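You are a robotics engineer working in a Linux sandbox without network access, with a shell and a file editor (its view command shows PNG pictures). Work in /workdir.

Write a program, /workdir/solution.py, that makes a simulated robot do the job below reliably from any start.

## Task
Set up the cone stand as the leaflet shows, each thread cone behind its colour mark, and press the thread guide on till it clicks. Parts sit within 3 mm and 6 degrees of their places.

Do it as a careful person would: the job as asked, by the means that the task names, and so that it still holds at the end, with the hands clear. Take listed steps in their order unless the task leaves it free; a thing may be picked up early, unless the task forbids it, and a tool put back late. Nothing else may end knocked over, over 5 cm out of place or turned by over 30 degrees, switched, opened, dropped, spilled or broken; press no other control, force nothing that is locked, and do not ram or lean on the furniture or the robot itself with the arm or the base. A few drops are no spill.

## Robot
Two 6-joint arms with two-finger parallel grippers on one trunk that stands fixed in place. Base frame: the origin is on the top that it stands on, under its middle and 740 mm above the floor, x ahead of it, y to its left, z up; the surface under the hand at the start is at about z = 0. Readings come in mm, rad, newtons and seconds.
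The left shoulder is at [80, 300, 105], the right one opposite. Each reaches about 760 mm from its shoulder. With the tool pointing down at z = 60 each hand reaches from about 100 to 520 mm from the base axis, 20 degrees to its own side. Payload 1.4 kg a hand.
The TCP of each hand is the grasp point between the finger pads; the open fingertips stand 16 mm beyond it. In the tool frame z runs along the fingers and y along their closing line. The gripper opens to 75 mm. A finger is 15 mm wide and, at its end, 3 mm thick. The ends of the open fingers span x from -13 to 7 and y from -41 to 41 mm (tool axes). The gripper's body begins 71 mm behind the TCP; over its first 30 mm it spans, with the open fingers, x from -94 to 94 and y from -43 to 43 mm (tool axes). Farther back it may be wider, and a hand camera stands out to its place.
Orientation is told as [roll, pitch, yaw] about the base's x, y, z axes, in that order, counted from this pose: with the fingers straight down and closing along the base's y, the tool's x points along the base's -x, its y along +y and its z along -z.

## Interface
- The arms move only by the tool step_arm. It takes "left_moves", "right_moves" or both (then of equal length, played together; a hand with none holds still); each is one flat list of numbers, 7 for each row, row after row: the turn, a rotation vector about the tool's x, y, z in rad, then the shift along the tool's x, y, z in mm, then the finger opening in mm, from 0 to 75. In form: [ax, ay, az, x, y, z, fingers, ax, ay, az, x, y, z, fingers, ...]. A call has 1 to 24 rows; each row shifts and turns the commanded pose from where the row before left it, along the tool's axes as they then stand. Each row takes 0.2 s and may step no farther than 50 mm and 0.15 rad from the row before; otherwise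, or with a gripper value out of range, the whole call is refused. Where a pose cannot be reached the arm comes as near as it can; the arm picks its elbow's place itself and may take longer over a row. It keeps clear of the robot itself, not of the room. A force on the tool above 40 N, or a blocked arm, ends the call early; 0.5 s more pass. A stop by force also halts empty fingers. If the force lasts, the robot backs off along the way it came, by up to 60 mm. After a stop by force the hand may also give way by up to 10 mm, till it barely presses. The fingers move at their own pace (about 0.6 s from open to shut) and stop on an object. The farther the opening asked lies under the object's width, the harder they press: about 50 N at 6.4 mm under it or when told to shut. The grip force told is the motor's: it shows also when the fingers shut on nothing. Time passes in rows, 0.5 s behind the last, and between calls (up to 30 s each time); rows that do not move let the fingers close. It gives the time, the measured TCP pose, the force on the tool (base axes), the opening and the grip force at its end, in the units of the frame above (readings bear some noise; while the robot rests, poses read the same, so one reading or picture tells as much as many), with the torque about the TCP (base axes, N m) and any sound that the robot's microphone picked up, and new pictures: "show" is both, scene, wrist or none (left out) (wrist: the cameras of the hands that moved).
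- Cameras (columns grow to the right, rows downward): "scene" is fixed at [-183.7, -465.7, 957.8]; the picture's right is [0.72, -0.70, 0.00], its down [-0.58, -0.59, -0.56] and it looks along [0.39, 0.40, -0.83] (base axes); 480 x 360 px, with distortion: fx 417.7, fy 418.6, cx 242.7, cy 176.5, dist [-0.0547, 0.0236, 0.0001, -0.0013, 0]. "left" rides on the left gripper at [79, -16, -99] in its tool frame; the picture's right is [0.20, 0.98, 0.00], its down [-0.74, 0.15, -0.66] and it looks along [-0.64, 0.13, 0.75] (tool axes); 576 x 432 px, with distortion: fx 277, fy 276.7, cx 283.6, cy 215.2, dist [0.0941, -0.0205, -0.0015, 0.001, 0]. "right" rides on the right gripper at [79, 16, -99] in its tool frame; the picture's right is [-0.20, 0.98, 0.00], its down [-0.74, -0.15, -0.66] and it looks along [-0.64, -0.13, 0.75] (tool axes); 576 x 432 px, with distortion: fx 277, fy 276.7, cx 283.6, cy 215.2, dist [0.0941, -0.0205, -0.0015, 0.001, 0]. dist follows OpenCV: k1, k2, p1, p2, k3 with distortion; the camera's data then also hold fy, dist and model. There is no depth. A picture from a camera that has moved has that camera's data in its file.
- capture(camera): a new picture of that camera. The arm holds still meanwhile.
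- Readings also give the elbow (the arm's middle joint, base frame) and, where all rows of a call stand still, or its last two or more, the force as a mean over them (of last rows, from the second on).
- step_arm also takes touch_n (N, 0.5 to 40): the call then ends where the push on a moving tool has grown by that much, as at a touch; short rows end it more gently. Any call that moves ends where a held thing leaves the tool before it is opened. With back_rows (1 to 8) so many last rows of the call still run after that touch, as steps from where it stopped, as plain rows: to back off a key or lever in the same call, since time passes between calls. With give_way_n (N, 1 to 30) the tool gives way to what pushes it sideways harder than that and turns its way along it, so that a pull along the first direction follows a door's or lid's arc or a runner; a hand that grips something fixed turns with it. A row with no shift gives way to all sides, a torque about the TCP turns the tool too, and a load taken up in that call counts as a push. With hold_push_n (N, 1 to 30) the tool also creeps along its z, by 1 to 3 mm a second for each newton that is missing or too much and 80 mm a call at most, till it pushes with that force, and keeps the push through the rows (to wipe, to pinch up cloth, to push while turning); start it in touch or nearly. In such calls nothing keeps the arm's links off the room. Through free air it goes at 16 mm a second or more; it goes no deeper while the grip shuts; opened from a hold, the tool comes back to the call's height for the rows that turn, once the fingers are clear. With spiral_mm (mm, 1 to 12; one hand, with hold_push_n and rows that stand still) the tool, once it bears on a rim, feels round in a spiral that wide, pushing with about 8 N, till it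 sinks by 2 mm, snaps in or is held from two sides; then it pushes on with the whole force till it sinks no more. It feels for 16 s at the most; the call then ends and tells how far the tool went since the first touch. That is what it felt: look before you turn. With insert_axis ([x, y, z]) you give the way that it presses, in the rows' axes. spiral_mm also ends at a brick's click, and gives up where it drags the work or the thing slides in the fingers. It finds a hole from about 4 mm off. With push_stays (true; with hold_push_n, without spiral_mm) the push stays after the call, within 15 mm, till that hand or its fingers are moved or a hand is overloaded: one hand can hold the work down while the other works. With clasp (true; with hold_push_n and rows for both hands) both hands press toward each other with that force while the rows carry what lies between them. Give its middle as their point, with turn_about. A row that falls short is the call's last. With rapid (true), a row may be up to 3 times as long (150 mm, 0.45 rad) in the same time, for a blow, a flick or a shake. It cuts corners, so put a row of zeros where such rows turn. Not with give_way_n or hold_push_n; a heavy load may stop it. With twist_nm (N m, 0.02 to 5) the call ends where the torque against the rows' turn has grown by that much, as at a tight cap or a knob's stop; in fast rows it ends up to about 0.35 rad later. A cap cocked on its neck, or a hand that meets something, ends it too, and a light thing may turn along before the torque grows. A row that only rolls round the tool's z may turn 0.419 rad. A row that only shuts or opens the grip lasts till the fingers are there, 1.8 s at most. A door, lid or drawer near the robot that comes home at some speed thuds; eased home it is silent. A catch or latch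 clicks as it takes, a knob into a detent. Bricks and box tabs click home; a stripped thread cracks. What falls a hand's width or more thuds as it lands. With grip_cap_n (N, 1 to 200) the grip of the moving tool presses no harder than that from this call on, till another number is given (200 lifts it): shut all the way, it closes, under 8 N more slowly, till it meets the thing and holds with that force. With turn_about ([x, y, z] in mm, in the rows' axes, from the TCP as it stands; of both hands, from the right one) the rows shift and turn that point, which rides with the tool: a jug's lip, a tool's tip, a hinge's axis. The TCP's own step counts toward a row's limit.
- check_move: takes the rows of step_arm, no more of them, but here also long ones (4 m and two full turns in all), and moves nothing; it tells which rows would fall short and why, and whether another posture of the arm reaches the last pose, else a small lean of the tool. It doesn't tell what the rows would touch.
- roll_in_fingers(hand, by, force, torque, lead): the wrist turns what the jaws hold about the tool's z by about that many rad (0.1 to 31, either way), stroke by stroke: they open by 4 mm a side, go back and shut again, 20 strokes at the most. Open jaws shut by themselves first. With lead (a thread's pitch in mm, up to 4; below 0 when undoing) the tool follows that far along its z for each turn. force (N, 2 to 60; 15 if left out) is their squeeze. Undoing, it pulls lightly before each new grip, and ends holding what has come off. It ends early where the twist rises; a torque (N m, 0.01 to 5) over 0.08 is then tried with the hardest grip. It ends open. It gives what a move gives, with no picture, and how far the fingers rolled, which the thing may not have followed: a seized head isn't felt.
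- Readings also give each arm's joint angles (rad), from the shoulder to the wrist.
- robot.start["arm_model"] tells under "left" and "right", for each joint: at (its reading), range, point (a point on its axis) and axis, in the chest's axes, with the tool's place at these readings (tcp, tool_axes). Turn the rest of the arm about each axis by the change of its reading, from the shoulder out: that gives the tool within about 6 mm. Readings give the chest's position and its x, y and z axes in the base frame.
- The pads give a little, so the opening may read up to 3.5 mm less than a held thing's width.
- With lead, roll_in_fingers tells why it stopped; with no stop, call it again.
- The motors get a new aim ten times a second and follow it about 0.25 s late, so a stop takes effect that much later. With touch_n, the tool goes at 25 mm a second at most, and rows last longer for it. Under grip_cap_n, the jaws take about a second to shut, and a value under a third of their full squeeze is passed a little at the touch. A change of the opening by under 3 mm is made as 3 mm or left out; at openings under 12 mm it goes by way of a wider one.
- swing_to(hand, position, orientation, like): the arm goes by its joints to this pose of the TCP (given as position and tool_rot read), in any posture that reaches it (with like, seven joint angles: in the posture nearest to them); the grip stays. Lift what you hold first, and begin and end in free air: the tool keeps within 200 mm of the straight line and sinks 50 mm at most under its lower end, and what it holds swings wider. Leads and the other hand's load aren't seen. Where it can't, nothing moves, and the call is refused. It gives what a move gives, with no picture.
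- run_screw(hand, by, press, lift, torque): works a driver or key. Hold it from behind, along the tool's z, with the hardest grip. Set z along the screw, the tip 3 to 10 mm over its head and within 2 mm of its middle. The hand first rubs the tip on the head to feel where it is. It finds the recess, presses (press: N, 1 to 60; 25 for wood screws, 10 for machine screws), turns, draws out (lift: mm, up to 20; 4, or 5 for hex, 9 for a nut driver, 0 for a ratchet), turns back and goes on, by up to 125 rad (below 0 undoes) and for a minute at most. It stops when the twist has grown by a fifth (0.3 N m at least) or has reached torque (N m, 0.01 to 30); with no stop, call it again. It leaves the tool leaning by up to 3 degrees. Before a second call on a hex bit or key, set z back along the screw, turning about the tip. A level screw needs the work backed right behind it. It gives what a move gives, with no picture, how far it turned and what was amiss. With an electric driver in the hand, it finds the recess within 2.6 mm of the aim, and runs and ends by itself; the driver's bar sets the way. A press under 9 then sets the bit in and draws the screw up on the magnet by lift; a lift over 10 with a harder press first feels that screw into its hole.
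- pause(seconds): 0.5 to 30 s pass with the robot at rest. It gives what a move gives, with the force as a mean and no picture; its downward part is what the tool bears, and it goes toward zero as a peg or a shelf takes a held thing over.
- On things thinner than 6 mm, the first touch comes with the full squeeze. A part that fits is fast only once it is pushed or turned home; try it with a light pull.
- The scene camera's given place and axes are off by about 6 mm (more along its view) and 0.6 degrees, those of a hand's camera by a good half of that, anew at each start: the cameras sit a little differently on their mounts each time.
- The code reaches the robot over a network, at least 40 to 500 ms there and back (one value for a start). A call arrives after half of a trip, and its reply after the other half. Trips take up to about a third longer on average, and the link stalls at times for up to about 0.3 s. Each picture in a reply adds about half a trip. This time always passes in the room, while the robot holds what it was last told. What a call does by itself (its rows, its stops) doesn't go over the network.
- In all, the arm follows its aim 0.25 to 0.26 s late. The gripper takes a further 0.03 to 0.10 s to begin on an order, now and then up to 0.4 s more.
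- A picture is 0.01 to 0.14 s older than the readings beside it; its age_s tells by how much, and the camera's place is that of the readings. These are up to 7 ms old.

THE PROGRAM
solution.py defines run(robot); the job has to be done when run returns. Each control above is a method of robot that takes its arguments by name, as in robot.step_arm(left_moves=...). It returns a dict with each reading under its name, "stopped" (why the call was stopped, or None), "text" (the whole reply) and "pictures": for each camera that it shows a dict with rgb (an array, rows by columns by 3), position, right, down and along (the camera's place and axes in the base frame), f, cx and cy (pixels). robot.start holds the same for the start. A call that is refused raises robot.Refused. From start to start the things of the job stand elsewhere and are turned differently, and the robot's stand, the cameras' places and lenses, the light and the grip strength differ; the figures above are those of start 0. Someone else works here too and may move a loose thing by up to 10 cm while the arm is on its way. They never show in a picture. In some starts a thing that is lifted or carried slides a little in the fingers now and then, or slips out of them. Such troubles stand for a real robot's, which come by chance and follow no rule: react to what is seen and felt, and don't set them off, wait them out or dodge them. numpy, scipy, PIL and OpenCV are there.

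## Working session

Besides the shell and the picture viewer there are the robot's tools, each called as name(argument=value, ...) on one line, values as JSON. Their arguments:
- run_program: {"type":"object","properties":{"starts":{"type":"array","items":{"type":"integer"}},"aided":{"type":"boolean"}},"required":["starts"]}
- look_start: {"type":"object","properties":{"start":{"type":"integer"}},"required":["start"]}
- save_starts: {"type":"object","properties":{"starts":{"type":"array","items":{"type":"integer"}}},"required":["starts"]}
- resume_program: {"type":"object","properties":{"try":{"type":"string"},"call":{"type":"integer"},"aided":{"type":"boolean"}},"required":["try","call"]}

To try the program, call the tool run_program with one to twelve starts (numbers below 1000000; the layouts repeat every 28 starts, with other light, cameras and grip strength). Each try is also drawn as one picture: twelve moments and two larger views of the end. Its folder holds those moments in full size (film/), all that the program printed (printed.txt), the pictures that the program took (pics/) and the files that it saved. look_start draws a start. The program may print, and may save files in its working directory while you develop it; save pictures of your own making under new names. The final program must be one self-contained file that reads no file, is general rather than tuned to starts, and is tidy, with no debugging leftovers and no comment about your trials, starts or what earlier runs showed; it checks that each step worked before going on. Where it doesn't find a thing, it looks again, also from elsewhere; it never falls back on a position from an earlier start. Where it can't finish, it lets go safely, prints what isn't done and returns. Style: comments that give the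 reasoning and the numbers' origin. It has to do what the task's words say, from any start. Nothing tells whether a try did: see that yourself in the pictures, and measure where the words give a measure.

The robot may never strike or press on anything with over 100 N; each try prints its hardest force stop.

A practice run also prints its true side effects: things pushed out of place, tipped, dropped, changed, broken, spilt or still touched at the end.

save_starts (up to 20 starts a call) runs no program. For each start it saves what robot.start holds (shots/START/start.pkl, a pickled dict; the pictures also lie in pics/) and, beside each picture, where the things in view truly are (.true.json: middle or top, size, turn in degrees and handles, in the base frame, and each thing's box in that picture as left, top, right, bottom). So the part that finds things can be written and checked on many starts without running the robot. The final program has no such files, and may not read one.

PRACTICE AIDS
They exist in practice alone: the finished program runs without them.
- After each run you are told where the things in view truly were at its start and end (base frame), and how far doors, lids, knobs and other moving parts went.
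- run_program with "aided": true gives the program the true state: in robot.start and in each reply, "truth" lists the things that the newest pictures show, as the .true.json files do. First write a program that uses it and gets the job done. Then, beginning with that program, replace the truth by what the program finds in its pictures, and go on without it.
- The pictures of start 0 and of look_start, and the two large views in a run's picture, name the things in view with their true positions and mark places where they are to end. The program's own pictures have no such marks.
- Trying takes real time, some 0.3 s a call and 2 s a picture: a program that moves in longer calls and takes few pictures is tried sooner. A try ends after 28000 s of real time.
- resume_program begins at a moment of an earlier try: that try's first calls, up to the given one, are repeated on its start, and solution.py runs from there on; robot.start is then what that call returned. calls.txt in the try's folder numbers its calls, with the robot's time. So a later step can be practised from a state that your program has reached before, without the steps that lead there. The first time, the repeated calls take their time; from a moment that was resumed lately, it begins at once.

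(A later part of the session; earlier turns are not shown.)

```bash
cd /workdir && cat src/c_vision.py
```

```text
# ---------------------------------------------------------------- pictures and outline fitting

FAINTEST = 0.02            # contrast of the faintest edge that counts; grain and wood figure stay under it
BLEED = 0.45               # pixels by which a bright ground eats into the outline of a dark part
EITHER = (0, 0, 0)         # the tone of bare metal, which may be lighter or darker than what is behind it

# Colours are told by three sums of log R, G, B: brightness, blue over red, green over both. Counted from those of
# the table's wood in the same picture, they don't depend on exposure or cast, and the last two not on shade either.
HUE_AXES = np.array([[1 / 3, -1, -0.5], [1 / 3, 0, 1], [1 / 3, 1, -0.5]], np.float32)
WOOD_HUE = (-0.52, 0.045)
LOOKS = {"dark": ((-0.65, 0.46, -0.06), (1.1, 0.3, 0.15)),       # middle and spread
         "pale": ((0.4, 0.37, -0.03), (0.8, 0.22, 0.15)),
         "metal": ((0.0, 0.3, -0.045), (2.0, 0.33, 0.06)),
         "timber": ((0.3, 0.09, 0.04), (2.0, 0.16, 0.04)),
         "yellow": ((-0.37, -1.24, 0.56), (1.5, 0.6, 0.35)),
         "green": ((-0.55, 0.62, 0.53), (1.5, 0.45, 0.3)),
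         "red": ((-0.8, -0.77, -0.65), (1.5, 0.5, 0.4)),
         "blue": ((-0.58, 1.35, -0.15), (1.5, 0.55, 0.3))}


def ahead_of_lens(c, near=8.0):
    """A convex solid in camera coordinates, cut off just in front of the lens."""
    front = c[:, 2] > near
    if front.all() or not front.any():
        return c[front]
    a, b = c[front][:, None], c[~front][None]
    cut = a + (b - a) * ((a[..., 2] - near) / (a[..., 2] - b[..., 2] + 1e-9))[..., None]
    return np.vstack([c[front], cut.reshape(-1, 3)])


def silhouette(c, step):
    """Points on the outline of a convex solid, `step` rad apart, and the outline's direction there."""
    c = ahead_of_lens(c)
    if len(c) < 3:
        return np.zeros((0, 3)), np.zeros((0, 3))
    hull = cv2.convexHull((1000 * c[:, :2] / c[:, 2:]).astype(np.float32), returnPoints=False).ravel()
    a, b = c[hull], c[np.roll(hull, -1)]
    ends = np.r_[0, np.cumsum(norm(unit(a) - unit(b)) + 1e-9)]
    count = max(8, int(ends[-1] / step))
    at = (np.arange(count) + 0.5) * ends[-1] / count
    k = np.searchsorted(ends, at) - 1
    t = (at - ends[k]) / (ends[k + 1] - ends[k])
    t = t * norm(a)[k] / (t * norm(a)[k] + (1 - t) * norm(b)[k])
    return a[k] + (b - a)[k] * t[:, None], unit(b - a)[k]


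class View:
    """A picture, the camera pose believed for it, and the part of it that the robot itself does not cover."""

    def __init__(self, picture, camera):
        self.camera = camera
        self.rgb = cv2.GaussianBlur(np.asarray(picture["rgb"], np.float32), (0, 0), 0.6)
        self.size = np.array(self.rgb.shape[1::-1])
        self.focal = np.array([picture["f"], picture.get("fy", picture["f"])], float)
        self.centre = np.array([picture["cx"], picture["cy"]], float)
        self.dist = np.array(picture.get("dist", np.zeros(5)), float)
        self.free = np.zeros(self.rgb.shape[:2], np.uint8)
        self.free[4:-4, 4:-4] = 1

    def pixels(self, c):
        n = c[..., :2] / np.maximum(c[..., 2:], 1.0)
        x, y = n[..., 0], n[..., 1]
        k1, k2, p1, p2, k3 = self.dist
        r = np.minimum(x * x + y * y, 2.0)     # the polynomial holds only as far as the picture's corners
        radial = 1 + r * (k1 + r * (k2 + r * k3))
        bent = np.stack([x * radial + 2 * p1 * x * y + p2 * (r + 2 * x * x),
                         y * radial + 2 * p2 * x * y + p1 * (r + 2 * y * y)], -1)
        return bent * self.focal + self.centre

    def local(self, points):
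        return apply(inverse(self.camera), points)

    def lookup(self, image, c):
        """An image's values at points in camera coordinates; those at its corner for points behind the lens."""
        p = (np.clip(self.pixels(c), 0, self.size - 1) * (c[..., 2:] > 9)).round().astype(int)
        return image[p[..., 1], p[..., 0]]

    def colours(self, pixels):
        p = pixels.astype(np.float32)
        return cv2.remap(self.rgb, p[..., 0], p[..., 1], cv2.INTER_LINEAR, borderMode=cv2.BORDER_REPLICATE)

    def likeness(self, look):
        """An image of how much each pixel has a look (see LOOKS): +1 fully, -1 not at all, 0 where the robot is."""
        hues = cv2.GaussianBlur(np.log(self.rgb + 8) @ HUE_AXES, (0, 0), 1.0)
        sample = hues[::3, ::3][self.free[::3, ::3] > 0]
        wood = sample[(np.abs(sample[:, 1:] - WOOD_HUE) < (0.25, 0.12)).all(1)]
        reference = np.median(wood, 0) if len(wood) > 200 else np.r_[np.median(sample[:, 0]), WOOD_HUE]
        middle, width = LOOKS[look]
        return np.clip(3 * (1 - norm((hues - reference - middle) / width)), -1, 1) * self.free

    def blot(self, image, solids, margin):
        """Clears the image where these solids show, and `margin` pixels round them."""
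        for solid in solids:
            rim = silhouette(self.local(solid), 0.03)[0]
            if len(rim):
                polygon = np.clip(self.pixels(rim), -3000, 3000).round().astype(np.int32)
                cv2.fillPoly(image, [polygon], 0)
                cv2.polylines(image, [polygon], True, 0, 2 * margin)
        return image


class Outline:
    """The outline of a convex solid or face. `tone` weighs R, G, B so that the inside is the higher.

    `greyer` adds the ratio of blue to red, which tells grey things from wood and ignores their shadows and ribs.
    """

    def __init__(self, points, tone, weight=1.0, keep=None, facing=None, greyer=0.0, mirror=False):
        self.points, self.weight = points, weight
        self.tone = np.r_[np.divide(tone, np.abs(tone).sum() or 1), greyer]
        self.keep = keep          # picks, from points and the eye in the thing's axes, those on real edges
        self.facing = facing      # a face shows only from the side of this normal
        self.mirror = mirror      # and a mirroring one stands out only when it is turned up, to the light

    def shows(self, place, eye):
        return self.facing is None or (unit(eye - self.points.mean(0)) @ self.facing > 0.15
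                                       and (not self.mirror or place[2, :3] @ self.facing > 0.7))


def hidden(points, eye, screens):
    """Which points are behind a screen, or before one that looks the same. A screen is (faces, pose, alike)."""
    result = np.zeros(len(points), bool)
    for faces, place, alike in screens:
        normals = faces[:, :3] @ place[:3, :3].T
        outside = normals @ (eye - where(place)) + faces[:, 3]
        rate = (points - eye) @ normals.T
        t = -outside / np.where(np.abs(rate) < 1e-9, 1e-9, rate)
        leave = np.minimum(np.where(rate >= 0, t, np.inf).min(1), np.inf if alike else 1 - 4 / norm(points - eye))
        result |= np.where(rate < 0, t, 0).max(1) < leave
    return result


class Edges:
    """Points on a thing's outlines, as one view should show them."""

    def __init__(self, view, outlines, place, screens=()):
        to_camera = inverse(view.camera) @ place
        back = inverse(to_camera)
        eye, rows = where(back), [np.zeros((0, 11))]
        for line in outlines:
            if line.shows(place, eye):
                c, along = silhouette(apply(to_camera, line.points), 4 / view.focal[0])
                keep = line.keep(apply(back, c), eye) if line.keep and len(c) else np.ones(len(c), bool)
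                rows.append(np.c_[c, along, np.tile([*line.tone, line.weight], (len(c), 1))][keep])
        rows = np.vstack(rows)
        rows = rows[view.lookup(view.free, rows[:, :3]) > 0]
        rows = rows[~hidden(apply(view.camera, rows[:, :3]), where(view.camera), screens)]
        c = rows[:, :3]
        self.view, self.tone, self.weight, self.pixels = view, rows[:, 6:10], rows[:, 10], view.pixels(c)
        self.tangent = unit(view.pixels(c + 0.1 * rows[:, 3:6]) - self.pixels)
        self.outward = self.tangent[:, ::-1] * (1, -1)
        per_mm = np.stack([((view.pixels(c + 0.05 * axis) - self.pixels) * self.outward).sum(1) / 0.05
                           for axis in to_camera[:3, :3].T], 1)
        self.slopes = np.c_[np.cross(apply(back, c), per_mm), per_mm]    # outward pixels per unit of a step

    def consensus(self, contrast, roughness, reach):
        """How far out each edge lies if the whole outline is shifted to where it fits best.

        That is where it meets the most contrast, and where no edges of the ground run on into it.
        """
        shifts = grid(*[np.arange(-reach, reach + 1)] * 2)
        shifts = shifts[norm(shifts) <= reach]
        strength = np.tanh(cv2.GaussianBlur(contrast, (5, 1), 1.0).clip(0) / (3 * FAINTEST)) - np.tanh(roughness / (3 * FAINTEST))
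        outs = self.outward @ shifts.T
        score = self.weight @ np.take_along_axis(strength, outs.round().astype(int) + reach, 1) / self.weight.sum()
        return outs[:, (score - 0.15 * (norm(shifts) / reach) ** 2).argmax(), None]

    def measure(self, reach, whole=False):
        """How far out each edge truly lies (pixels), and whether one was found within reach.

        Matching the outline as a `whole` first keeps a thin thing's one side from being taken for its other.
        """
        if not len(self.pixels):
            return np.zeros(0), np.zeros(0, bool)
        s = np.arange(-reach - 2, reach + 3.0)
        across = self.pixels[:, None] + s[None, :, None] * self.outward[:, None]
        colours = sum(self.view.colours(across + k * self.tangent[:, None]) for k in (-1.2, 0, 1.2)) / 3
        grey = np.log((colours[..., 2] + 8) / (colours[..., 0] + 8)) * colours.mean((1, 2))[:, None]
        change, level = colours[:, :-2] - colours[:, 2:], (colours[:, :-2] + colours[:, 2:]).mean(2) + 30
        fall = np.where(self.tone[:, :3].any(1)[:, None], np.einsum("nsc,nc->ns", change, self.tone[:, :3]),
                        np.abs(change).mean(2)) + self.tone[:, 3:] * (grey[:, :-2] - grey[:, 2:])
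        contrast = (fall / level)[:, 1:-1]
        peak = (fall[:, 1:-1] >= fall[:, :-2]) & (fall[:, 1:-1] > fall[:, 2:]) & (contrast > FAINTEST)
        odd = s[2:-2] / reach
        if whole:
            inside = across[:, 2:-2] - 3 * self.outward[:, None]
            one, other = (self.view.colours(inside + k * self.tangent[:, None]) for k in (-1.5, 1.5))
            roughness = np.abs(one - other).mean(2) / ((one + other).mean(2) + 30)
            odd = (s[2:-2] - self.consensus(contrast, roughness, reach)) / 3
        merit = peak * (np.abs(odd) < 2) * np.sqrt(np.clip(contrast, 0, 0.3)) * np.exp(-0.5 * odd ** 2)
        k, n = merit.argmax(1) + 1, np.arange(len(fall))
        before, at, after = fall[n, k - 1], fall[n, k], fall[n, k + 1]
        fraction = 0.5 * (before - after) / np.minimum(before - 2 * at + after, -1e-6)
        return s[k + 1] + np.clip(fraction, -0.5, 0.5) + BLEED * (self.tone[:, 0] * self.tone[:, 3] < 0), merit.max(1) > 0


class Thing:
    """A kind of thing at a pose that is known to within the covariance `doubt`."""

    def __init__(self, kind, place, doubt=None, seat=None):
        self.kind, self.place, self.doubt = kind, place, doubt
        self.seat = seat                      # for a part that is mounted, its pose on the base
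        self.shown, self.count = 0, 0         # how many of its outline points a fit sought, and found in place
        self.support = 0.0                    # the share of those found

    @property
    def convincing(self):
        """Whether a fit found the thing. A base that is off along its length would still meet its long edges."""
        return self.count >= 20 and self.support > (0.66 if self.kind.name == "base" and self.shown > 150 else 0.5)

    def solids(self):
        return [apply(self.place, s) for s in self.kind.solids]


VIEW_DOUBT = spread(0.3, 2.0)      # how far two calibrated views may disagree about a thing
SWELL = 0.25                       # pixels by which blur may widen or narrow a thing; so size tells little of distance


def fit(views, things, others=(), reaches=(9, 6, 3, 2), whole=0):
    """Refines some things' poses on their edges and returns them as new things, in the first view's frame.

    A thing with a seat rides on the first thing, and counts toward its support. Each further view may be a little
    off as a whole; what it then tells is how the things lie to each other. The first `whole` rounds match outlines
    as a whole.
    """
    count, pivot = len(things), things[0].place
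    riding = np.array([t.seat is not None for t in things])
    guesses = [t.place if t.seat is None else t.seat for t in things] + [pivot] * len(views[1:])
    doubts = [t.doubt for t in things] + [VIEW_DOUBT] * len(views[1:])
    prior, poses = np.linalg.inv(block_diag(*doubts, SWELL ** 2 * np.eye(count * len(views)))), np.array(guesses)

    def places():
        return np.where(riding[:, None, None], poses[0] @ poses[:count], poses[:count])

    for number, reach in enumerate(reaches):
        slopes, columns, now = [], [], places()
        for v, view in enumerate(views):
            shift = poses[count + v - 1] @ inverse(pivot) if v else HERE
            scene = [(t.kind, shift @ p) for t, p in [*zip(things, now), *((t, t.place) for t in others)]]
            for k, (kind, place) in enumerate(scene[:count]):
                edges = Edges(view, kind.outlines, place, kind.screens(view, place, scene[:k] + scene[k + 1:]))
                slope = np.zeros((len(edges.weight), len(poses), 6))
                slope[:, k] = edges.slopes * (1, 1, not kind.round, 1, 1, 1)
                if riding[k]:
                    slope[:, 0] = edges.slopes @ carried(poses[k])
                if v:
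                    slope[:, count + v - 1] = edges.slopes @ carried(inverse(pivot) @ now[k])
                slopes.append(slope.reshape(-1, 6 * len(poses)))
                columns.append((*edges.measure(reach, number < whole), edges.weight, np.full(len(slope), k)))
        slope = np.c_[np.vstack(slopes), block_diag(*[np.ones((len(s), 1)) for s in slopes])]
        offset, seen, weight, owner = map(np.concatenate, zip(*columns))
        step, drift = np.zeros(len(prior)), np.r_[step_between(np.array(guesses), poses).ravel(), np.zeros(len(slopes))]
        for scale in reach * np.array([1.0, 0.5, 0.3, 0.22, 0.22]):
            trust = seen * weight / (1 + ((offset - slope @ step) / scale) ** 2) ** 2
            trust = trust / (0.5 + 0.15 * reach) ** 2     # neighbouring points err together
            information = (slope.T * trust) @ slope + prior
            step = np.linalg.solve(information, (slope.T * trust) @ offset - prior @ drift)
        poses = nudged(poses, step[:6 * len(poses)].reshape(-1, 6))
    met, doubt = seen & (np.abs(offset - slope @ step) < 0.9), np.linalg.inv(information)
    results = [Thing(t.kind, place, doubt[6 * k:6 * k + 6, 6 * k:6 * k + 6]) for k, (t, place) in enumerate(zip(things, places()))]
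    for k, result in enumerate(results):
        mine = (owner == k) | (riding[owner] & (k == 0))
        result.shown, result.count = mine.sum(), (met & mine).sum()
        result.support = weight[met & mine].sum() / max(weight[mine].sum(), 1e-9)
    return results


def clearest(views, corners, count):
    """The indices of those views that show the most of some points, from nearest."""
    merits = np.array([v.lookup(v.free, v.local(corners)).mean() / norm(corners.mean(0) - where(v.camera)) for v in views])
    return [k for k in np.argsort(-merits)[:count] if merits[k] > 0.4 * merits.max()]


def sweep(views, images, kind, stances, spots, apart):
    """Rough poses, best first, at which the images (+1 like the kind, -1 unlike, 0 unknown) show its shape.

    Poses at one spot differ by the angle `apart` at least.
    """
    scores, pitch = np.zeros((len(stances), len(spots))), kind.pitch
    cells = np.unique((spots / (10 * pitch)).round(), axis=0, return_inverse=True)[1].ravel()
    shapes = [(core, 1 / len(kind.cores)) for core in kind.cores] + [(hole, -0.25) for hole in kind.holes]
    for cell in range(cells.max(initial=-1) + 1):      # the outline hardly changes within a cell
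        near = cells == cell
        places = shifted(stances, spots[near].mean(0))
        chosen = clearest(views, apply(places[::7], np.vstack(kind.cores)).reshape(-1, 3), 3)
        for view, image in ((views[v], images[v]) for v in chosen):
            shifts = ((spots[near] - spots[near].mean(0)) @ view.camera[:3, :3])[:, None]
            for k, to_camera in enumerate(inverse(view.camera) @ places):
                for shape, weight in shapes:
                    rim, along = silhouette(apply(to_camera, shape), 2.5 * pitch / norm(where(to_camera)))
                    if len(rim):
                        out = 0.8 * pitch * unit(np.cross(along, rim))
                        contrast = view.lookup(image, rim - out + shifts) - view.lookup(image, rim + out + shifts)
                        scores[k, near] += weight * contrast.mean(1) / (len(chosen) + 0.5)
    while scores.size and scores.max() > 0.1:
        k, n = np.unravel_index(scores.argmax(), scores.shape)
        yield shifted(stances[k], spots[n])
        similar = norm(step_between(stances[k], stances)[:, :3]) < apart
        scores[np.ix_(similar, norm(spots - spots[n]) < 4 * pitch)] = 0
```

```bash
cd /workdir && cat src/d_things.py
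```

```text
# ---------------------------------------------------------------- the things (origin: middle of the underside)

DARK = (-1, -1, -1)
SIDE_TILTS = (-120, -105, -90, -75, -60, -45, -30, 60, 75, 90, 105, 120)      # of grips for a part that has fallen over


class Kind:
    """What all things of one kind share.

    `solids` are kept clear of; the first `flat` of them are supports that lie on the table and hide nothing.
    `cores` have the kind's `look` and `holes` don't; they serve to find it, in steps of `pitch` mm.
    `outlines` serve to measure it. `stances` are the ways in which it may rest, at about one of the `levels`.
    `turns` map it onto itself. `lookalikes` don't, but give it much the same outline; each comes with the share of
    its outline by which it must fit better, to make up for being less likely.
    """

    def __init__(self, name, look, solids, outlines, cores=None, holes=(), flat=0, stances=(HERE,), levels=(0,),
                 turns=1, lookalikes=(), pitch=4.0):
        self.name, self.look, self.solids, self.outlines, self.levels = name, look, solids, outlines, levels
        self.cores, self.holes, self.flat, self.pitch = solids[:1] if cores is None else cores, holes, flat, pitch
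        self.stances, self.turns, self.round = np.array(stances), about(UP, circle(turns)), turns > 4
        self.lookalikes = lookalikes
        self.faces = [np.unique(ConvexHull(s).equations.round(3), axis=0) for s in solids[flat:]]
        corners = np.vstack(self.cores)
        self.middle = (corners.min(0) + corners.max(0)) / 2
        self.radius = norm(np.vstack(solids) - self.middle).max()

    def screens(self, view, place, others):
        """What may hide this thing's outlines: its own solids (shrunk by 1 mm) and others near the line of sight."""
        result = [(faces + (0, 0, 0, 1.0), place, False) for faces in self.faces]
        sight = apply(place, self.middle) - where(view.camera)
        for kind, other in others:
            to = apply(other, kind.middle) - where(view.camera)
            if norm(unit(to) - unit(sight)) < 1.2 * (kind.radius / norm(to) + self.radius / norm(sight)):
                result += [(faces - (0, 0, 0, 1.5), other, kind.look == self.look == "dark") for faces in kind.faces]
        return result

    def headed(self, stance):
        """A stance in all the headings that look different: 15 degrees apart, or 5 if a core is long."""
        poses = about(UP, circle(24 if np.ptp(np.vstack(self.cores), axis=0).max() < 120 else 72)) @ stance
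        alike = [k for k, p in enumerate(poses) if k and norm(step_between(p, stance @ self.turns)[:, :3]).min() < 0.01]
        return poses[:min(alike, default=None)]

    def nearest(self, place, other):
        """Of the poses that look like `place`, the one that is turned least from `other`."""
        if self.round:
            return place @ about(UP, yaw_of(inverse(place) @ other))
        alike = place @ self.turns
        return alike[norm(step_between(alike, other)[:, :3]).argmin()]


class Grip:
    """A way to hold a part: the tool's pose in the part's axes, and the part's width between the fingers."""

    def __init__(self, spot, tool, touch, width, cost=0.0):
        self.tool = pose(spot) @ tool @ pose(np.negative(touch))     # `touch`, in tool axes, meets the part's `spot`
        self.width, self.cost = width, cost


class Part(Kind):
    """A kind of thing that the robot handles.

    `depth`: how far it slides onto its seat. `squeeze`: the grip force. `play`: how much wider the fingers open.
    `shut` is the opening asked for in a grip, and `held` the part's shape then. `steep`: how much a flat hand harms.
    """

    def __init__(self, *args, grips, depth, squeeze, play, steep=1.0, levels=(5,), **options):
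        super().__init__(*args, levels=levels, **options)
        self.depth, self.squeeze, self.play, self.steep, self.shut, self.held = depth, squeeze, play, steep, 0, self
        tools = np.array([g.tool for g in grips])
        gaps = Obstacles(self.solids).gap([apply(tools, s) for s in palm_solids(1) + palm_solids(-1)])
        self.grips = [g for g, gap in zip(grips, gaps) if gap > 3]


def lying(angle, height, length):
    """The stance of a round part on its side."""
    return about(Y, angle * DEG, (0, 0, height)) @ pose((0, 0, -length / 2))


def slanted(height, touch, width, tilts, yaw=0.0, cost=0.0):
    return [Grip(height * UP, aimed(yaw, t * DEG), touch, width, cost) for t in tilts]


def pad():
    """The fingertips' lowest corner stays 2 mm over the pad's underside, and 2.5 mm to the side of its middle.

    Felt gives way in the grip and turns oval; 10 mm of that make some 4 N, which is ample for a few grams.
    """
    grips = [Grip((-2.5, 0, 2), aimed(0, t * DEG), FINGERTIP, 59) for t in (5, 12, 18, 24, 30, 36)]
    solid, rim = lathe((29.5, 0), (29.5, 8), count=24), lathe((29.5, 0.7), (29.5, 7.3))
    part = Part("felt pad", "dark", [solid], [Outline(rim, DARK, greyer=1.5)], turns=24, levels=(15, 4), grips=grips,
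                depth=72, squeeze=12, play=10)
    part.shut = 49
    oval = (1, part.shut / 59, 1)
    part.held = Kind(part.name, "dark", [solid * oval], turns=24,
                     outlines=[Outline(rim * oval, DARK, greyer=1.5), Outline(lathe((3.5, 8)) * oval, DARK, 2, facing=UP)])
    return part


def holder():
    """Its eight fins make a ragged outline, which therefore counts less than its round foot and bore."""
    whole = lathe((18, 0), (18, 2.5), (14.2, 36), (12, 42))
    outlines = [Outline(whole, DARK, keep=lambda p, eye: p[:, 2] < 4, greyer=2),
                Outline(whole, DARK, 0.5, keep=lambda p, eye: p[:, 2] >= 4, greyer=2),
                Outline(lathe((3.27, 42.7)), DARK, facing=UP), Outline(lathe((3.27, 0)), DARK, facing=-UP)]
    # The last ones keep the camera and palm just off the table both where it lies and where it stands, either end up.
    grips = slanted(22, (1, 0, 9), 32, (0, 10, 18, 25, 32, 40, 48, *SIDE_TILTS))
    grips += slanted(30, (1, 0, 10), 31, (55,), cost=0.5) + slanted(20, (1, 0, 9), 32, (-135,))
    return Part("cone holder", "dark", [lathe((18, 0), (14.5, 36), (12.3, 42), count=16)], outlines, turns=24,
                stances=(HERE, lying(95, 16, 42)), lookalikes=[(about(X, np.pi, 42 * UP), 0.1)],
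                grips=grips, depth=64, squeeze=30, play=16)


THREADS = {"yellow": (0.5, 0.5, -1), "green": (-1, 1, 0), "red": (1, -1, 0), "blue": (-1, 0, 1)}    # their tones


def cone(colour):
    thread = ((27, 7.5), (20.8, 89.2), (19.6, 95))
    outlines = [Outline(lathe(*thread), THREADS[colour], keep=lambda p, eye: p[:, 2] < 92),
                Outline(lathe((9.8, 106)), DARK, facing=UP),
                Outline(lathe((14.15, 95), (12.1, 106)), (0, 0, 1), keep=lambda p, eye: p[:, 2] > 96)]
    solids = [lathe((27, 0), *thread, count=16), lathe((14.15, 95), (12.1, 106), count=12)]
    grips = slanted(74, (1, 0, 8), 44, (-45, -30, 0, 10, 18, 25, 32, 40, 48)) + slanted(66, (1, 0, 9), 45, (14, 20), cost=0.5)
    grips += slanted(55, (1, 0, 8), 47, (45, *SIDE_TILTS), cost=0.5)
    return Part(colour + " thread cone", colour, solids, outlines, cores=[lathe(*thread, count=16)], turns=24,
                stances=(HERE, lying(94.3, 23.5, 106)), pitch=5.5, grips=grips, depth=64, squeeze=40, play=14)


MAST_LENGTH = 196.0


def mast():
    """Both ends are chamfered and look alike, but the guide clicks only on the one that was uppermost in the tray."""
    bar = block(14, 8, 0, MAST_LENGTH)
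    outlines = [Outline(np.vstack([block(14, 8, 2, MAST_LENGTH - 2), block(12, 6, 0, MAST_LENGTH)]), EITHER)]
    outlines += [Outline(block(14, 0, 2, MAST_LENGTH - 2) + 4 * side, EITHER, 2, facing=side, mirror=True) for side in (Y, -Y)]
    grips, stances = [], []
    for yaw, width, depth in ((np.pi / 2, 14, 8), (0, 8, 14)):
        for height, cost in ((183, 0), (165, 0.02), (135, 0.1)):
            grips += slanted(height, (0, 0, 6), width, (10, 20, 30, 40, 50, 60, 75, 90), yaw, cost)
        # It may lie on either face. Then the fingertips' lowest corner comes within 1 mm of the table.
        stances.append(about(Y, np.pi / 2, (-MAST_LENGTH / 2, 0, depth / 2)) @ about(UP, -yaw))
        grips += [Grip(apply(about(UP, yaw), (depth / 2 - 1, 0, height)), aimed(yaw, t * DEG), (7 if t > 90 else -5.1, 0, 16),
                       width, 0.6) for height in (184, 160, 130, 98, 66, 36, 12) for t in (53, 60, 68, 78, 90, 105, 120, 132)]
    return Part("mast", "metal", [bar], outlines, turns=2, pitch=3.0, grips=grips, depth=28, squeeze=40, play=18, steep=0.2,
                stances=stances, levels=(4, 18), lookalikes=[(about(UP, np.pi / 2), 0)])


HUB_TOP = 26.5


def guide():
    """It is held by its rod, beside the hub: so the hand may lean any way, as it must to reach the mast's top."""
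    hub, height = block(23.5, 19.45, 0, HUB_TOP), 21.6
    rods = [along_x(lathe((2, a), (2, b), count=8)) + height * UP for a, b in ((-140, -70), (-70, -12), (12, 70), (70, 140))]
    eyelets = [block(12, 3, 9, 20) + u * X for u in SPINDLES]
    rod = along_x(lathe((2.2, -140), (2.2, 140), count=12)) + height * UP
    outlines = [Outline(hub, DARK, greyer=1.5), Outline(rod, EITHER, keep=lambda p, eye: np.abs(p[:, 0]) > 16, greyer=3)]
    grips = [Grip((25, 0, height), about(X, lean * DEG) @ aimed(0, tilt * DEG), (1, 0, 10), 4,
                  max(0, abs(lean) - 45) / 30 + tilt / 100)
             for lean in (-90, -75, -60, -48, -36, -24, -12, 0, 12, 24, 36, 48, 60, 75, 90) for tilt in (0, 16, 30)]
    # For a mast that is too near one arm and too far from the other: a grip between the eyelets, pointing at the hub.
    grips += [Grip((-95, 0, height), about(X, lean * DEG) @ aimed(0, 50 * DEG), (1, 0, 10), 4, 2.5) for lean in range(-60, 61, 20)]
    rolls = about(X, circle(4), HUB_TOP / 2 * UP) @ pose(-HUB_TOP / 2 * UP)      # only the rod's place tells them apart
    return Part("thread guide", "dark", [hub] + rods + eyelets, outlines, turns=2, pitch=3.0, grips=grips, depth=18,
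                squeeze=50, play=12, steep=0, stances=(HERE, shifted(rolls[1], -3.5 * UP), rolls[2]),
                lookalikes=[(roll, 0.02) for roll in rolls[1:]])


SPINDLES = (-132, -54, 54, 132)       # along the base's x; the colour marks lie on their -y side
PLATE_TOP, SOCKET_TOP, SPINDLE_TOP = 12.0, 39.6, 84.0


def marks():
    return [block(31.8, 10.85, PLATE_TOP) + (u, -38.4, 0) for u in SPINDLES]


def base(colours=None):
    """Each mark shows best in the channel that its colour lacks; until the colours are read, all channels count."""
    plate, socket = rounded(343.4, 95.6, 16.4, 2.6, 11.3), block(23.55, 19.5, PLATE_TOP, SOCKET_TOP)
    spindles = [lathe((3, PLATE_TOP), (3, 81), (1.3, SPINDLE_TOP), count=12) + u * X for u in SPINDLES]
    lacks = {"yellow": (0, 0, -1), "green": (-1, 0, 0), "red": (0, -1, 0), "blue": (-1, 0, 0)}
    outlines = [Outline(plate, (-0.4, 0, 1), 0.7, keep=lambda p, eye: p[:, 2] > 10.5),
                Outline(rounded(343.7, 95.25, 16.4, 3.1, 11.6), (-0.7, 0, 1), 0.2, keep=lambda p, eye: p[:, 2] < 5),
                Outline(socket, DARK), Outline(block(14.2, 8.2, SOCKET_TOP), DARK, facing=UP)]
    outlines += [Outline(m, lacks[colours[k]] if colours else DARK) for k, m in enumerate(marks())]
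    outlines += [Outline(s, EITHER, 0.3) for s in spindles]
    return Kind("base", "pale", [block(344, 96, 0, PLATE_TOP), socket] + spindles, outlines, [plate],
                [socket] + marks(), flat=1, pitch=6.0)


BOARD_TOP = 8.0


def board(name, width, depth, pegs, turns):
    """A wooden tray. The edges of its top are the ones to see: on the far side as outline, on the near side as ridge."""
    slab = block(width, depth, 0, BOARD_TOP)
    outlines = [Outline(block(width, depth, BOARD_TOP + 0.3), (0, 1, 0))]
    return Kind(name, "timber", [slab] + pegs, outlines, flat=1, turns=turns, pitch=7.0)


# The pad tray has a 3 x 3 grid of places, 76 mm apart: four pads on pedestals, four bare pegs, the mast's socket.
PAD_PLACES = np.array([(-76, -76, 15), (0, -76, 15), (76, -76, 15), (-76, 0, 15)], float)
BARE_PEGS = np.array([(0, 0, 0), (76, 0, 0), (-76, 76, 0), (0, 76, 0)], float)
MAST_PLACE = np.array([76, 76, BOARD_TOP])


def tray():
    pegs = [lathe((2.7, BOARD_TOP), (2.7, 25), count=8) + (x, y, 0) for x, y, _ in (*PAD_PLACES, *BARE_PEGS)]
    return board("pad tray", 224, 224, pegs + [block(24, 20, 0, 26) + MAST_PLACE], 1)


def full_tray():
    """The tray with its pads on: their pattern is easy to find, and it tells which way round the tray lies."""
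    pads = [PAD.outlines[0].points + p for p in PAD_PLACES]
    solids = TRAY.solids[:1] + [PAD.solids[0] + p for p in PAD_PLACES] + [MAST.solids[0] + MAST_PLACE]
    return Kind("pad tray", "dark", solids, TRAY.outlines + [Outline(p, DARK, greyer=1.5) for p in pads], pads, flat=1, pitch=8.0)


def leaflet():
    """An A3 sheet that leans back by 27 degrees; the origin is the middle of its lower edge."""
    sheet = np.array([(x, y, z) for x, z in ((0, 0), (134, 265)) for y in (-210, 210)], float)
    lower = np.minimum(sheet, (50.6, 999, 100))
    return Kind("leaflet", "pale", [np.vstack([sheet, sheet[:2] + 193 * X])],
                [Outline(sheet, (-0.5, 0, 1), keep=lambda p, eye: p[:, 2] < 60)], [lower], pitch=12.0)


PAD, HOLDER, MAST, GUIDE = pad(), holder(), mast(), guide()
CONES = {colour: cone(colour) for colour in THREADS}
TRAY = tray()
FULL_TRAY, LEAFLET = full_tray(), leaflet()
CONE_TRAY = board("cone tray", 190, 190, [], 4)
REST = board("guide rest", 90, 56, [block(14, 8, BOARD_TOP, 27)], 2)
```

```bash
cd /workdir && cat src/e_plans.py
```

```text
# ---------------------------------------------------------------- planning

BACK_OFF = 55.0      # the open hand comes and goes along its fingers by this much
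LIFT = 35.0          # takes any part off its peg or out of its socket (26 mm at most)
HOVER = 24.0         # a part waits this far over the tip of its seat to be measured
SUNK = 2.5           # flat supports count as this much lower, since fingertips must come close to them
ROOMY = 20.0         # the gap wanted on the way between places


class Scene:
    """The arms and all things known, with the questions of where a hand may go."""

    def __init__(self, arms):
        self.arms, self.things = arms, []
        self.stand = None         # the base, once it is found
        self.stand_found = True   # whether it was in its place when last looked for
        self.floor = 0.0          # the level up to which things may reach that are not known, or have been moved
        self.mast_in_tray = True  # till a hand has taken it
        self.mast_foot = None     # where the mast's lower end was last known to be
        self.walls = []
        self.setbacks = []        # tool poses at which something went wrong; others are preferred
        self.random = np.random.default_rng(0)

    def of(self, kind):
        return [t for t in self.things if t.kind is kind]

    def update(self):
        """Mounted parts go with the base, and held ones with their hand."""
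        for thing in self.things:
            if thing.seat is not None:
                thing.place = self.stand.place @ thing.seat
        for arm in self.arms:
            if arm.load:
                arm.load.place = arm.tool @ inverse(arm.grip.tool)
        for thing in self.of(MAST):
            self.mast_foot = where(thing.place)

    def loose(self):
        return [t for t in self.things if all(t is not arm.load for arm in self.arms)]

    def assembly(self):
        """The base and those mounted parts whose outlines help to locate it."""
        return [self.stand] + [t for t in self.things if t.seat is not None and t.kind.look != "dark"]

    def other(self, arm):
        return self.arms[arm is self.arms[0]]

    def fixtures(self, without=()):
        """The things, the arms' feet, and the pole of the scene camera between them."""
        solids = [lathe((50, 0), (50, 700), count=8) - 20 * X]
        solids += [lathe((55, 0), (55, 140), count=8) + arm.chain.foot for arm in self.arms]
        for thing in self.loose():
            if thing not in without:
                solids += [s - SUNK * UP * (k < thing.kind.flat) for k, s in enumerate(thing.solids())]
        return solids

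    def obstacles(self, arm=None, without=(), also=()):
        """What a hand must keep clear of. Given an arm, the other arm is among it, as it stands and as in `also`.

        The robot's own guard wants a wider berth between its arms than their shapes do.
        """
        limbs = [b[0] for b in self.other(arm).bodies(self.other(arm).q[None])] if arm else []
        return Obstacles(self.fixtures(without) + self.walls + [block(3000, 3000, -100, -SUNK)], [*limbs, *also])

    def gaps(self, arm, q, obstacles):
        """For each posture, the gap to the obstacles and the height over what may stand unknown on the table."""
        bodies = arm.bodies(q)
        gap = np.minimum(obstacles.gap(bodies), arm.load_gap(q) if arm.load else FAR)
        return np.stack([gap, np.concatenate(bodies, 1)[..., 2].min(1) - self.floor], -1)

    def way(self, arm, goal):
        """Joint angles from where the arm is to `goal`, clear of everything; None if no such way is found.

        Tried are the straight way in joint space and ways bent at two points: first by raising the whole arm about
        its shoulder, then at random round the best so far.
        """
        start, obstacles = arm.q, self.obstacles(arm)
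        length = norm((goal - start) * JOINT_REACH)
        t = np.linspace(0, 1, int(length / 22) + 10)
        t = 0.5 * t + 0.5 * t * t * (3 - 2 * t)         # gentler at both ends
        bends = np.array([np.interp(t, (0, 0.22, 0.78, 1), hat) for hat in ((0, 1, 0, 0), (0, 0, 1, 0))]).T
        ends, ramp = self.gaps(arm, np.array([start, goal]), obstacles), 0.3 * length * t[:, None]
        if ends[1, 0] < -6:
            return None
        wanted = np.minimum(ROOMY, np.minimum(ends[0] + ramp, ends[1] + ramp[::-1])).ravel()
        rooms = np.minimum(0.02, arm.room(np.array([start, goal])).min() - 1e-6)
        raises = np.zeros((16, 2, 6))
        raises[..., 1] = -grid((0.0, 0.1, 0.22, 0.4), (0.0, 0.1, 0.22, 0.4))
        best, best_cost, best_short = None, np.inf, np.inf
        for attempt in range(9):
            if attempt < 2:
                trials = raises[1:] if attempt else raises[:1]
            else:
                trials = best + self.random.normal(size=(24, 2, 6)) * (0.15, 0.15, 0.2, 0.2, 0.15, 0.15) * (0.6 + attempt % 2)
            paths = start + np.outer(t, goal - start) + bends @ trials
            short = np.maximum(0, wanted - self.gaps(arm, paths.reshape(-1, 6), obstacles).reshape(len(paths), -1))
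            cost = (short ** 2).sum(1) + 0.2 * norm(np.diff(paths, axis=1) * JOINT_REACH).sum(1)
            cost = cost + 1e6 * (arm.room(paths).min(1) < rooms)
            if cost.min() < best_cost:
                k = cost.argmin()
                best, best_cost, path = trials[k], cost[k], paths[k]
                best_short = (short[k] / np.maximum(wanted, 6)).max() if best_cost < 1e6 else np.inf
            if best_short < (0.15 if attempt < 3 else 0.4):
                break
        return path[1:] if best_short < 0.6 else None

    def viewpoints(self, arm, point, distance, seen=(), through=(), also=(), across=None, steep=0.65):
        """Joint angles from which the arm's camera has a free view of a point, best first.

        The point is put into the near half of the picture, which the fingers leave free. The things in `through`
        don't count as blocking the view, and the solids in `also` are kept clear of. Preferred are postures unlike
        those in `seen`, lines of sight 60 degrees off the direction `across`, and those whose sine is at least `steep`.
        """
        heading = np.arctan2(*(point - arm.chain.foot)[1::-1])
        yaw, tilt, roll, down, aside = self.random.uniform((-110, -20, -30, 3, -25), (110, 75, 30, 22, 25), (12000, 5)).T * DEG
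        stretch = self.random.uniform(-0.25, 0.85, len(yaw))       # from 0.8 to 2.3 times the distance wished for
        tools = aimed(heading + yaw, tilt) @ about(X, roll)
        sight = unit(np.c_[np.tan(aside), -np.tan(down), np.ones(len(yaw))]) * distance * np.exp(stretch)[:, None]
        tools = shifted(tools, point - where(tools @ arm.mount @ pose(sight)))
        eyes, q = where(tools @ arm.mount), arm.angles_for(tools)
        cost = arm.strain(tools) + 3 * stretch ** 2 + 5 * aside ** 2 + 6 * (down - 18 * DEG) ** 2 + 0.1 * norm(q - arm.q)
        cost += 4 * np.maximum(0, steep - unit(eyes - point)[:, 2])
        for earlier in seen:
            cost += 2.5 * np.exp(-(norm(q - earlier) / 0.6) ** 2)
        if across is not None:
            cost += 4 * (np.abs(unit((eyes - point) * (1, 1, 0)) @ across) - 0.5) ** 2
        order = np.argsort(cost)[:np.isfinite(cost).sum()]
        other, obstacles = self.other(arm), self.obstacles(arm, also=also)
        limbs = [b[0] for b in other.bodies(other.q[None], loaded=False)]
        screens, barrier = Obstacles(self.fixtures(through) + limbs), Obstacles(limbs)
        for batch in np.array_split(order, max(1, len(order) // 100)):
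            if len(batch):
                line = np.stack([eyes[batch], point + 35 * unit(eyes[batch] - point)], 1)
                free = (self.gaps(arm, q[batch], obstacles).min(1) > ROOMY) & (screens.gap([line]) > 0)
                # A way can be bent round the other hand, but not to its far side.
                yield from (goal for goal in q[batch[free]] if barrier.gap(arm.bodies(np.linspace(arm.q, goal, 20))).min() > -10)

    def spare_places(self, thing, stances):
        """Poses on the bare table, within reach of both hands or where the part is, with room for it all round."""
        spots = np.vstack([grid(np.arange(110, 450, 30), np.arange(-330, 331, 30), (0,)), where(thing.place) * (1, 1, 0)])
        places = shifted(stances[None], spots[:, None]).reshape(-1, 4, 4)
        fixtures, solids = Obstacles(self.fixtures([thing])), [apply(places, s) for s in thing.kind.solids]
        gaps = np.minimum(fixtures.gap(solids[:1]), 2 * fixtures.gap(solids))       # a rod may reach over a tray
        return places[gaps > 14], (FAR - gaps[gaps > 14]) / FAR

    def misgivings(self, tools):
        """A cost for tool poses that are like those of earlier setbacks."""
        steps = [step_between(tool, tools) * (4, 4, 4, 0.02, 0.02, 0.02) for tool in self.setbacks]
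        return sum(2 * np.exp(-norm(step) ** 2) for step in steps)

    def route(self, thing, seat=None):
        """The next leg of the best way for a part to the pose `seat`, or else to the table; None if there is none."""
        kind = thing.kind
        yaws = about(UP, circle(12))
        usual = kind.stances[:1] if kind.round else yaws @ kind.stances[0]
        choices = [[], usual, [*usual, *(y @ s for s in kind.stances[1:2] for y in yaws)]]
        if thing not in self.loose():       # if all else fails, it is put down as it hangs in the fingers
            choices.append(yaws @ shifted(thing.place, -where(thing.place) * (1, 1, 0) - np.vstack(thing.solids())[:, 2].min() * UP))
        for stances in choices:
            spare, crowding = self.spare_places(thing, np.reshape(stances, (-1, 4, 4)))
            holds = Holds(self, thing, np.concatenate([[thing.place, thing.place if seat is None else seat], spare]))
            goals = np.r_[False, seat is not None, [seat is None] * len(spare)].astype(bool)
            leg = holds.first_leg(np.r_[0, 0, RELAY_COST + crowding], goals)
            if leg and (len(stances) or leg.cost < RELAY_COST):
                break
        return leg

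    def pressing(self, point):
        """The arm and tool pose that give way least when pressing down on a point with shut fingers, or None."""
        ways = grid(circle(24), np.arange(0, 71, 5) * DEG)
        tools = pose(point) @ aimed(ways[:, 0], ways[:, 1]) @ pose(-FINGERTIP)
        raised, obstacles, options = shifted(tools, BACK_OFF * UP), self.obstacles(without=self.of(GUIDE) + self.of(MAST)), []
        for arm in self.arms:
            q = arm.angles_for(tools)
            pressed = q + (FIRM_PUSH + 2) * arm.yielding(q)
            cost = arm.strain(tools, 0.07) + arm.strain(raised) + self.misgivings(tools)
            cost += norm(where(arm.tool_at(pressed)) - where(tools)) / 50
            fine = (arm.room(pressed) > 0) & (obstacles.gap(arm.bodies(q, 0)) > 15)
            options += [(c, arm, tool) for c, tool in zip(cost[fine], tools[fine]) if np.isfinite(c)]
        return min(options, key=lambda option: option[0])[1:] if options else None


Leg = namedtuple("Leg", "cost arm grip take give last")      # `take` and `give` are the tool's poses at its two ends
JOINT_REACH = np.array([400, 450, 350, 240, 170, 90])    # about how far the hand moves for a radian of each joint
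RELAY_COST = 3.0                                         # as much as a grip with a very flat view


def flatness(tools):
    """A cost for the tool's tilt. Past some 30 degrees the camera's view gets flat, and a push downward makes the
    soft wrist swerve forward, which wedges a part on its spindle."""
    tilt = np.arctan2(-tools[..., 2, 0], -tools[..., 2, 2]) / DEG
    return (np.clip(tilt - 25, 0, 65) / 14) ** 2 + (np.maximum(0, 10 - tilt) / 25) ** 2


class Holds:
    """The costs of holding a part, by [place, arm, grip, turn]. Gaps to things are costly to check and added on demand.

    Place 0 is where the part is, place 1 its seat, the others are on the table.
    """

    def __init__(self, scene, thing, places):
        kind, holders = thing.kind, [arm for arm in scene.arms if arm.load is thing]
        self.scene, self.kind, self.places = scene, kind, places
        self.grips = grips = [arm.grip for arm in holders] + kind.grips
        self.obstacles, self.checked = Obstacles(scene.fixtures([thing]) + scene.walls), set()
        self.tools = places[:, None, None] @ kind.turns @ np.array([g.tool for g in grips])[:, None]
        self.rises = np.where(np.arange(len(places)) == 1, kind.depth + HOVER, LIFT)
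        self.cost = np.full((len(places), 2) + self.tools.shape[1:3], np.inf)
        # A grip never comes out quite as planned, so plans keep a reserve that the grip in hand may use up.
        self.reserve = np.arange(len(grips)) >= len(holders)
        hand = np.vstack(finger_solids(kind.grips[0].width) + palm_solids(1) + palm_solids(-1))
        lowest = np.stack([(tools[..., 2, :3] @ hand.T).min(-1) for tools in self.tools.swapaxes(0, 1)], 1)
        table = self.narrowness(lowest + self.tools[..., 2, 3] + SUNK, self.reserve[:, None])
        for a, arm in enumerate(scene.arms):
            p, g, t = np.nonzero(np.isfinite(table))
            p, g, t = np.array([p, g, t])[:, np.isfinite(arm.strain(self.tools[p, g, t], 0))]
            tools, margins = self.tools[p, g, t], 0.015 + 0.015 * self.reserve[g]
            cost = arm.strain(tools, margins) + sum(arm.strain(stop, margins) / 2 for stop in self.stops(tools, self.rises[p]))
            awkward = np.array([grip.cost for grip in grips])[g] + kind.steep * flatness(tools)
            self.cost[p, a, g, t] = cost + table[p, g, t] + scene.misgivings(tools) + np.where(p == 1, 1.3, 0.3) * awkward
        for arm in holders:       # a part in the hand can start out only as it is held
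            self.cost[0] = np.inf
            self.cost[0, scene.arms.index(arm), 0] = 0
            self.checked |= {(0, 0), (0, 1)}

    @staticmethod
    def stops(tools, rises):
        return tools @ pose(-BACK_OFF * UP), shifted(tools, np.multiply.outer(rises, UP))

    @staticmethod
    def narrowness(gap, reserve):
        """The cost of a gap. Shapes are drawn a few mm too large, and the last steps to a part are made by touch."""
        cost = 2 * np.maximum(0, 1 - gap / 12) ** 2 + 2 * RELAY_COST * reserve * (gap < 1)
        return np.where(gap > 2 * reserve - 6, cost, np.inf)

    def check(self, p, a):
        """Adds the cost of narrow gaps at one place, for one arm; tells whether that was still to do."""
        if (p, a) in self.checked:
            return False
        self.checked.add((p, a))
        arm, cost = self.scene.arms[a], self.cost[p, a]
        for g, grip in enumerate(self.grips):
            near = np.isfinite(cost[g])
            if near.any():
                tools = self.tools[p, g, near]
                backed, raised = self.stops(tools, self.rises[p])
                swept = arm.angles_for(np.concatenate([tools, tools @ pose(-BACK_OFF / 2 * UP), backed, raised]))
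                bodies = arm.bodies(swept, grip.width + self.kind.play, loaded=False)
                cost[g, near] += self.narrowness(self.obstacles.gap(bodies).reshape(4, -1).min(0), self.reserve[g])
        return True

    def first_leg(self, tolls, goals):
        """The first leg of the cheapest chain of up to four from place 0 to one of the goals, or None."""
        while True:
            cost = self.cost.min(3).reshape(len(self.places), -1)
            rest = np.where(goals, 0, np.inf)       # the cost from each place on
            links = []
            for _ in range(4):
                arrive = cost + (rest + tolls)[:, None]
                arrive[0] = np.inf
                through = cost + arrive.min(0)
                links.append((through.argmin(1), arrive.argmin(0)))
                rest = np.where(goals, 0, through.min(1))
            if not np.isfinite(rest[0]):
                return None
            legs, p = [], 0
            for ways, ends in links[::-1]:
                if not goals[p]:
                    legs.append((p, *divmod(ways[p], len(self.grips)), ends[ways[p]]))
                    p = legs[-1][3]
            if not any([self.check(place, a) for p, a, _, end in legs for place in (p, end)]):
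                _, a, g, end = legs[0]
                take, give = (self.tools[p, g, self.cost[p, a, g].argmin()] for p in (0, end))
                return Leg(rest[0], self.scene.arms[a], self.grips[g], take, give, end == 1)
```

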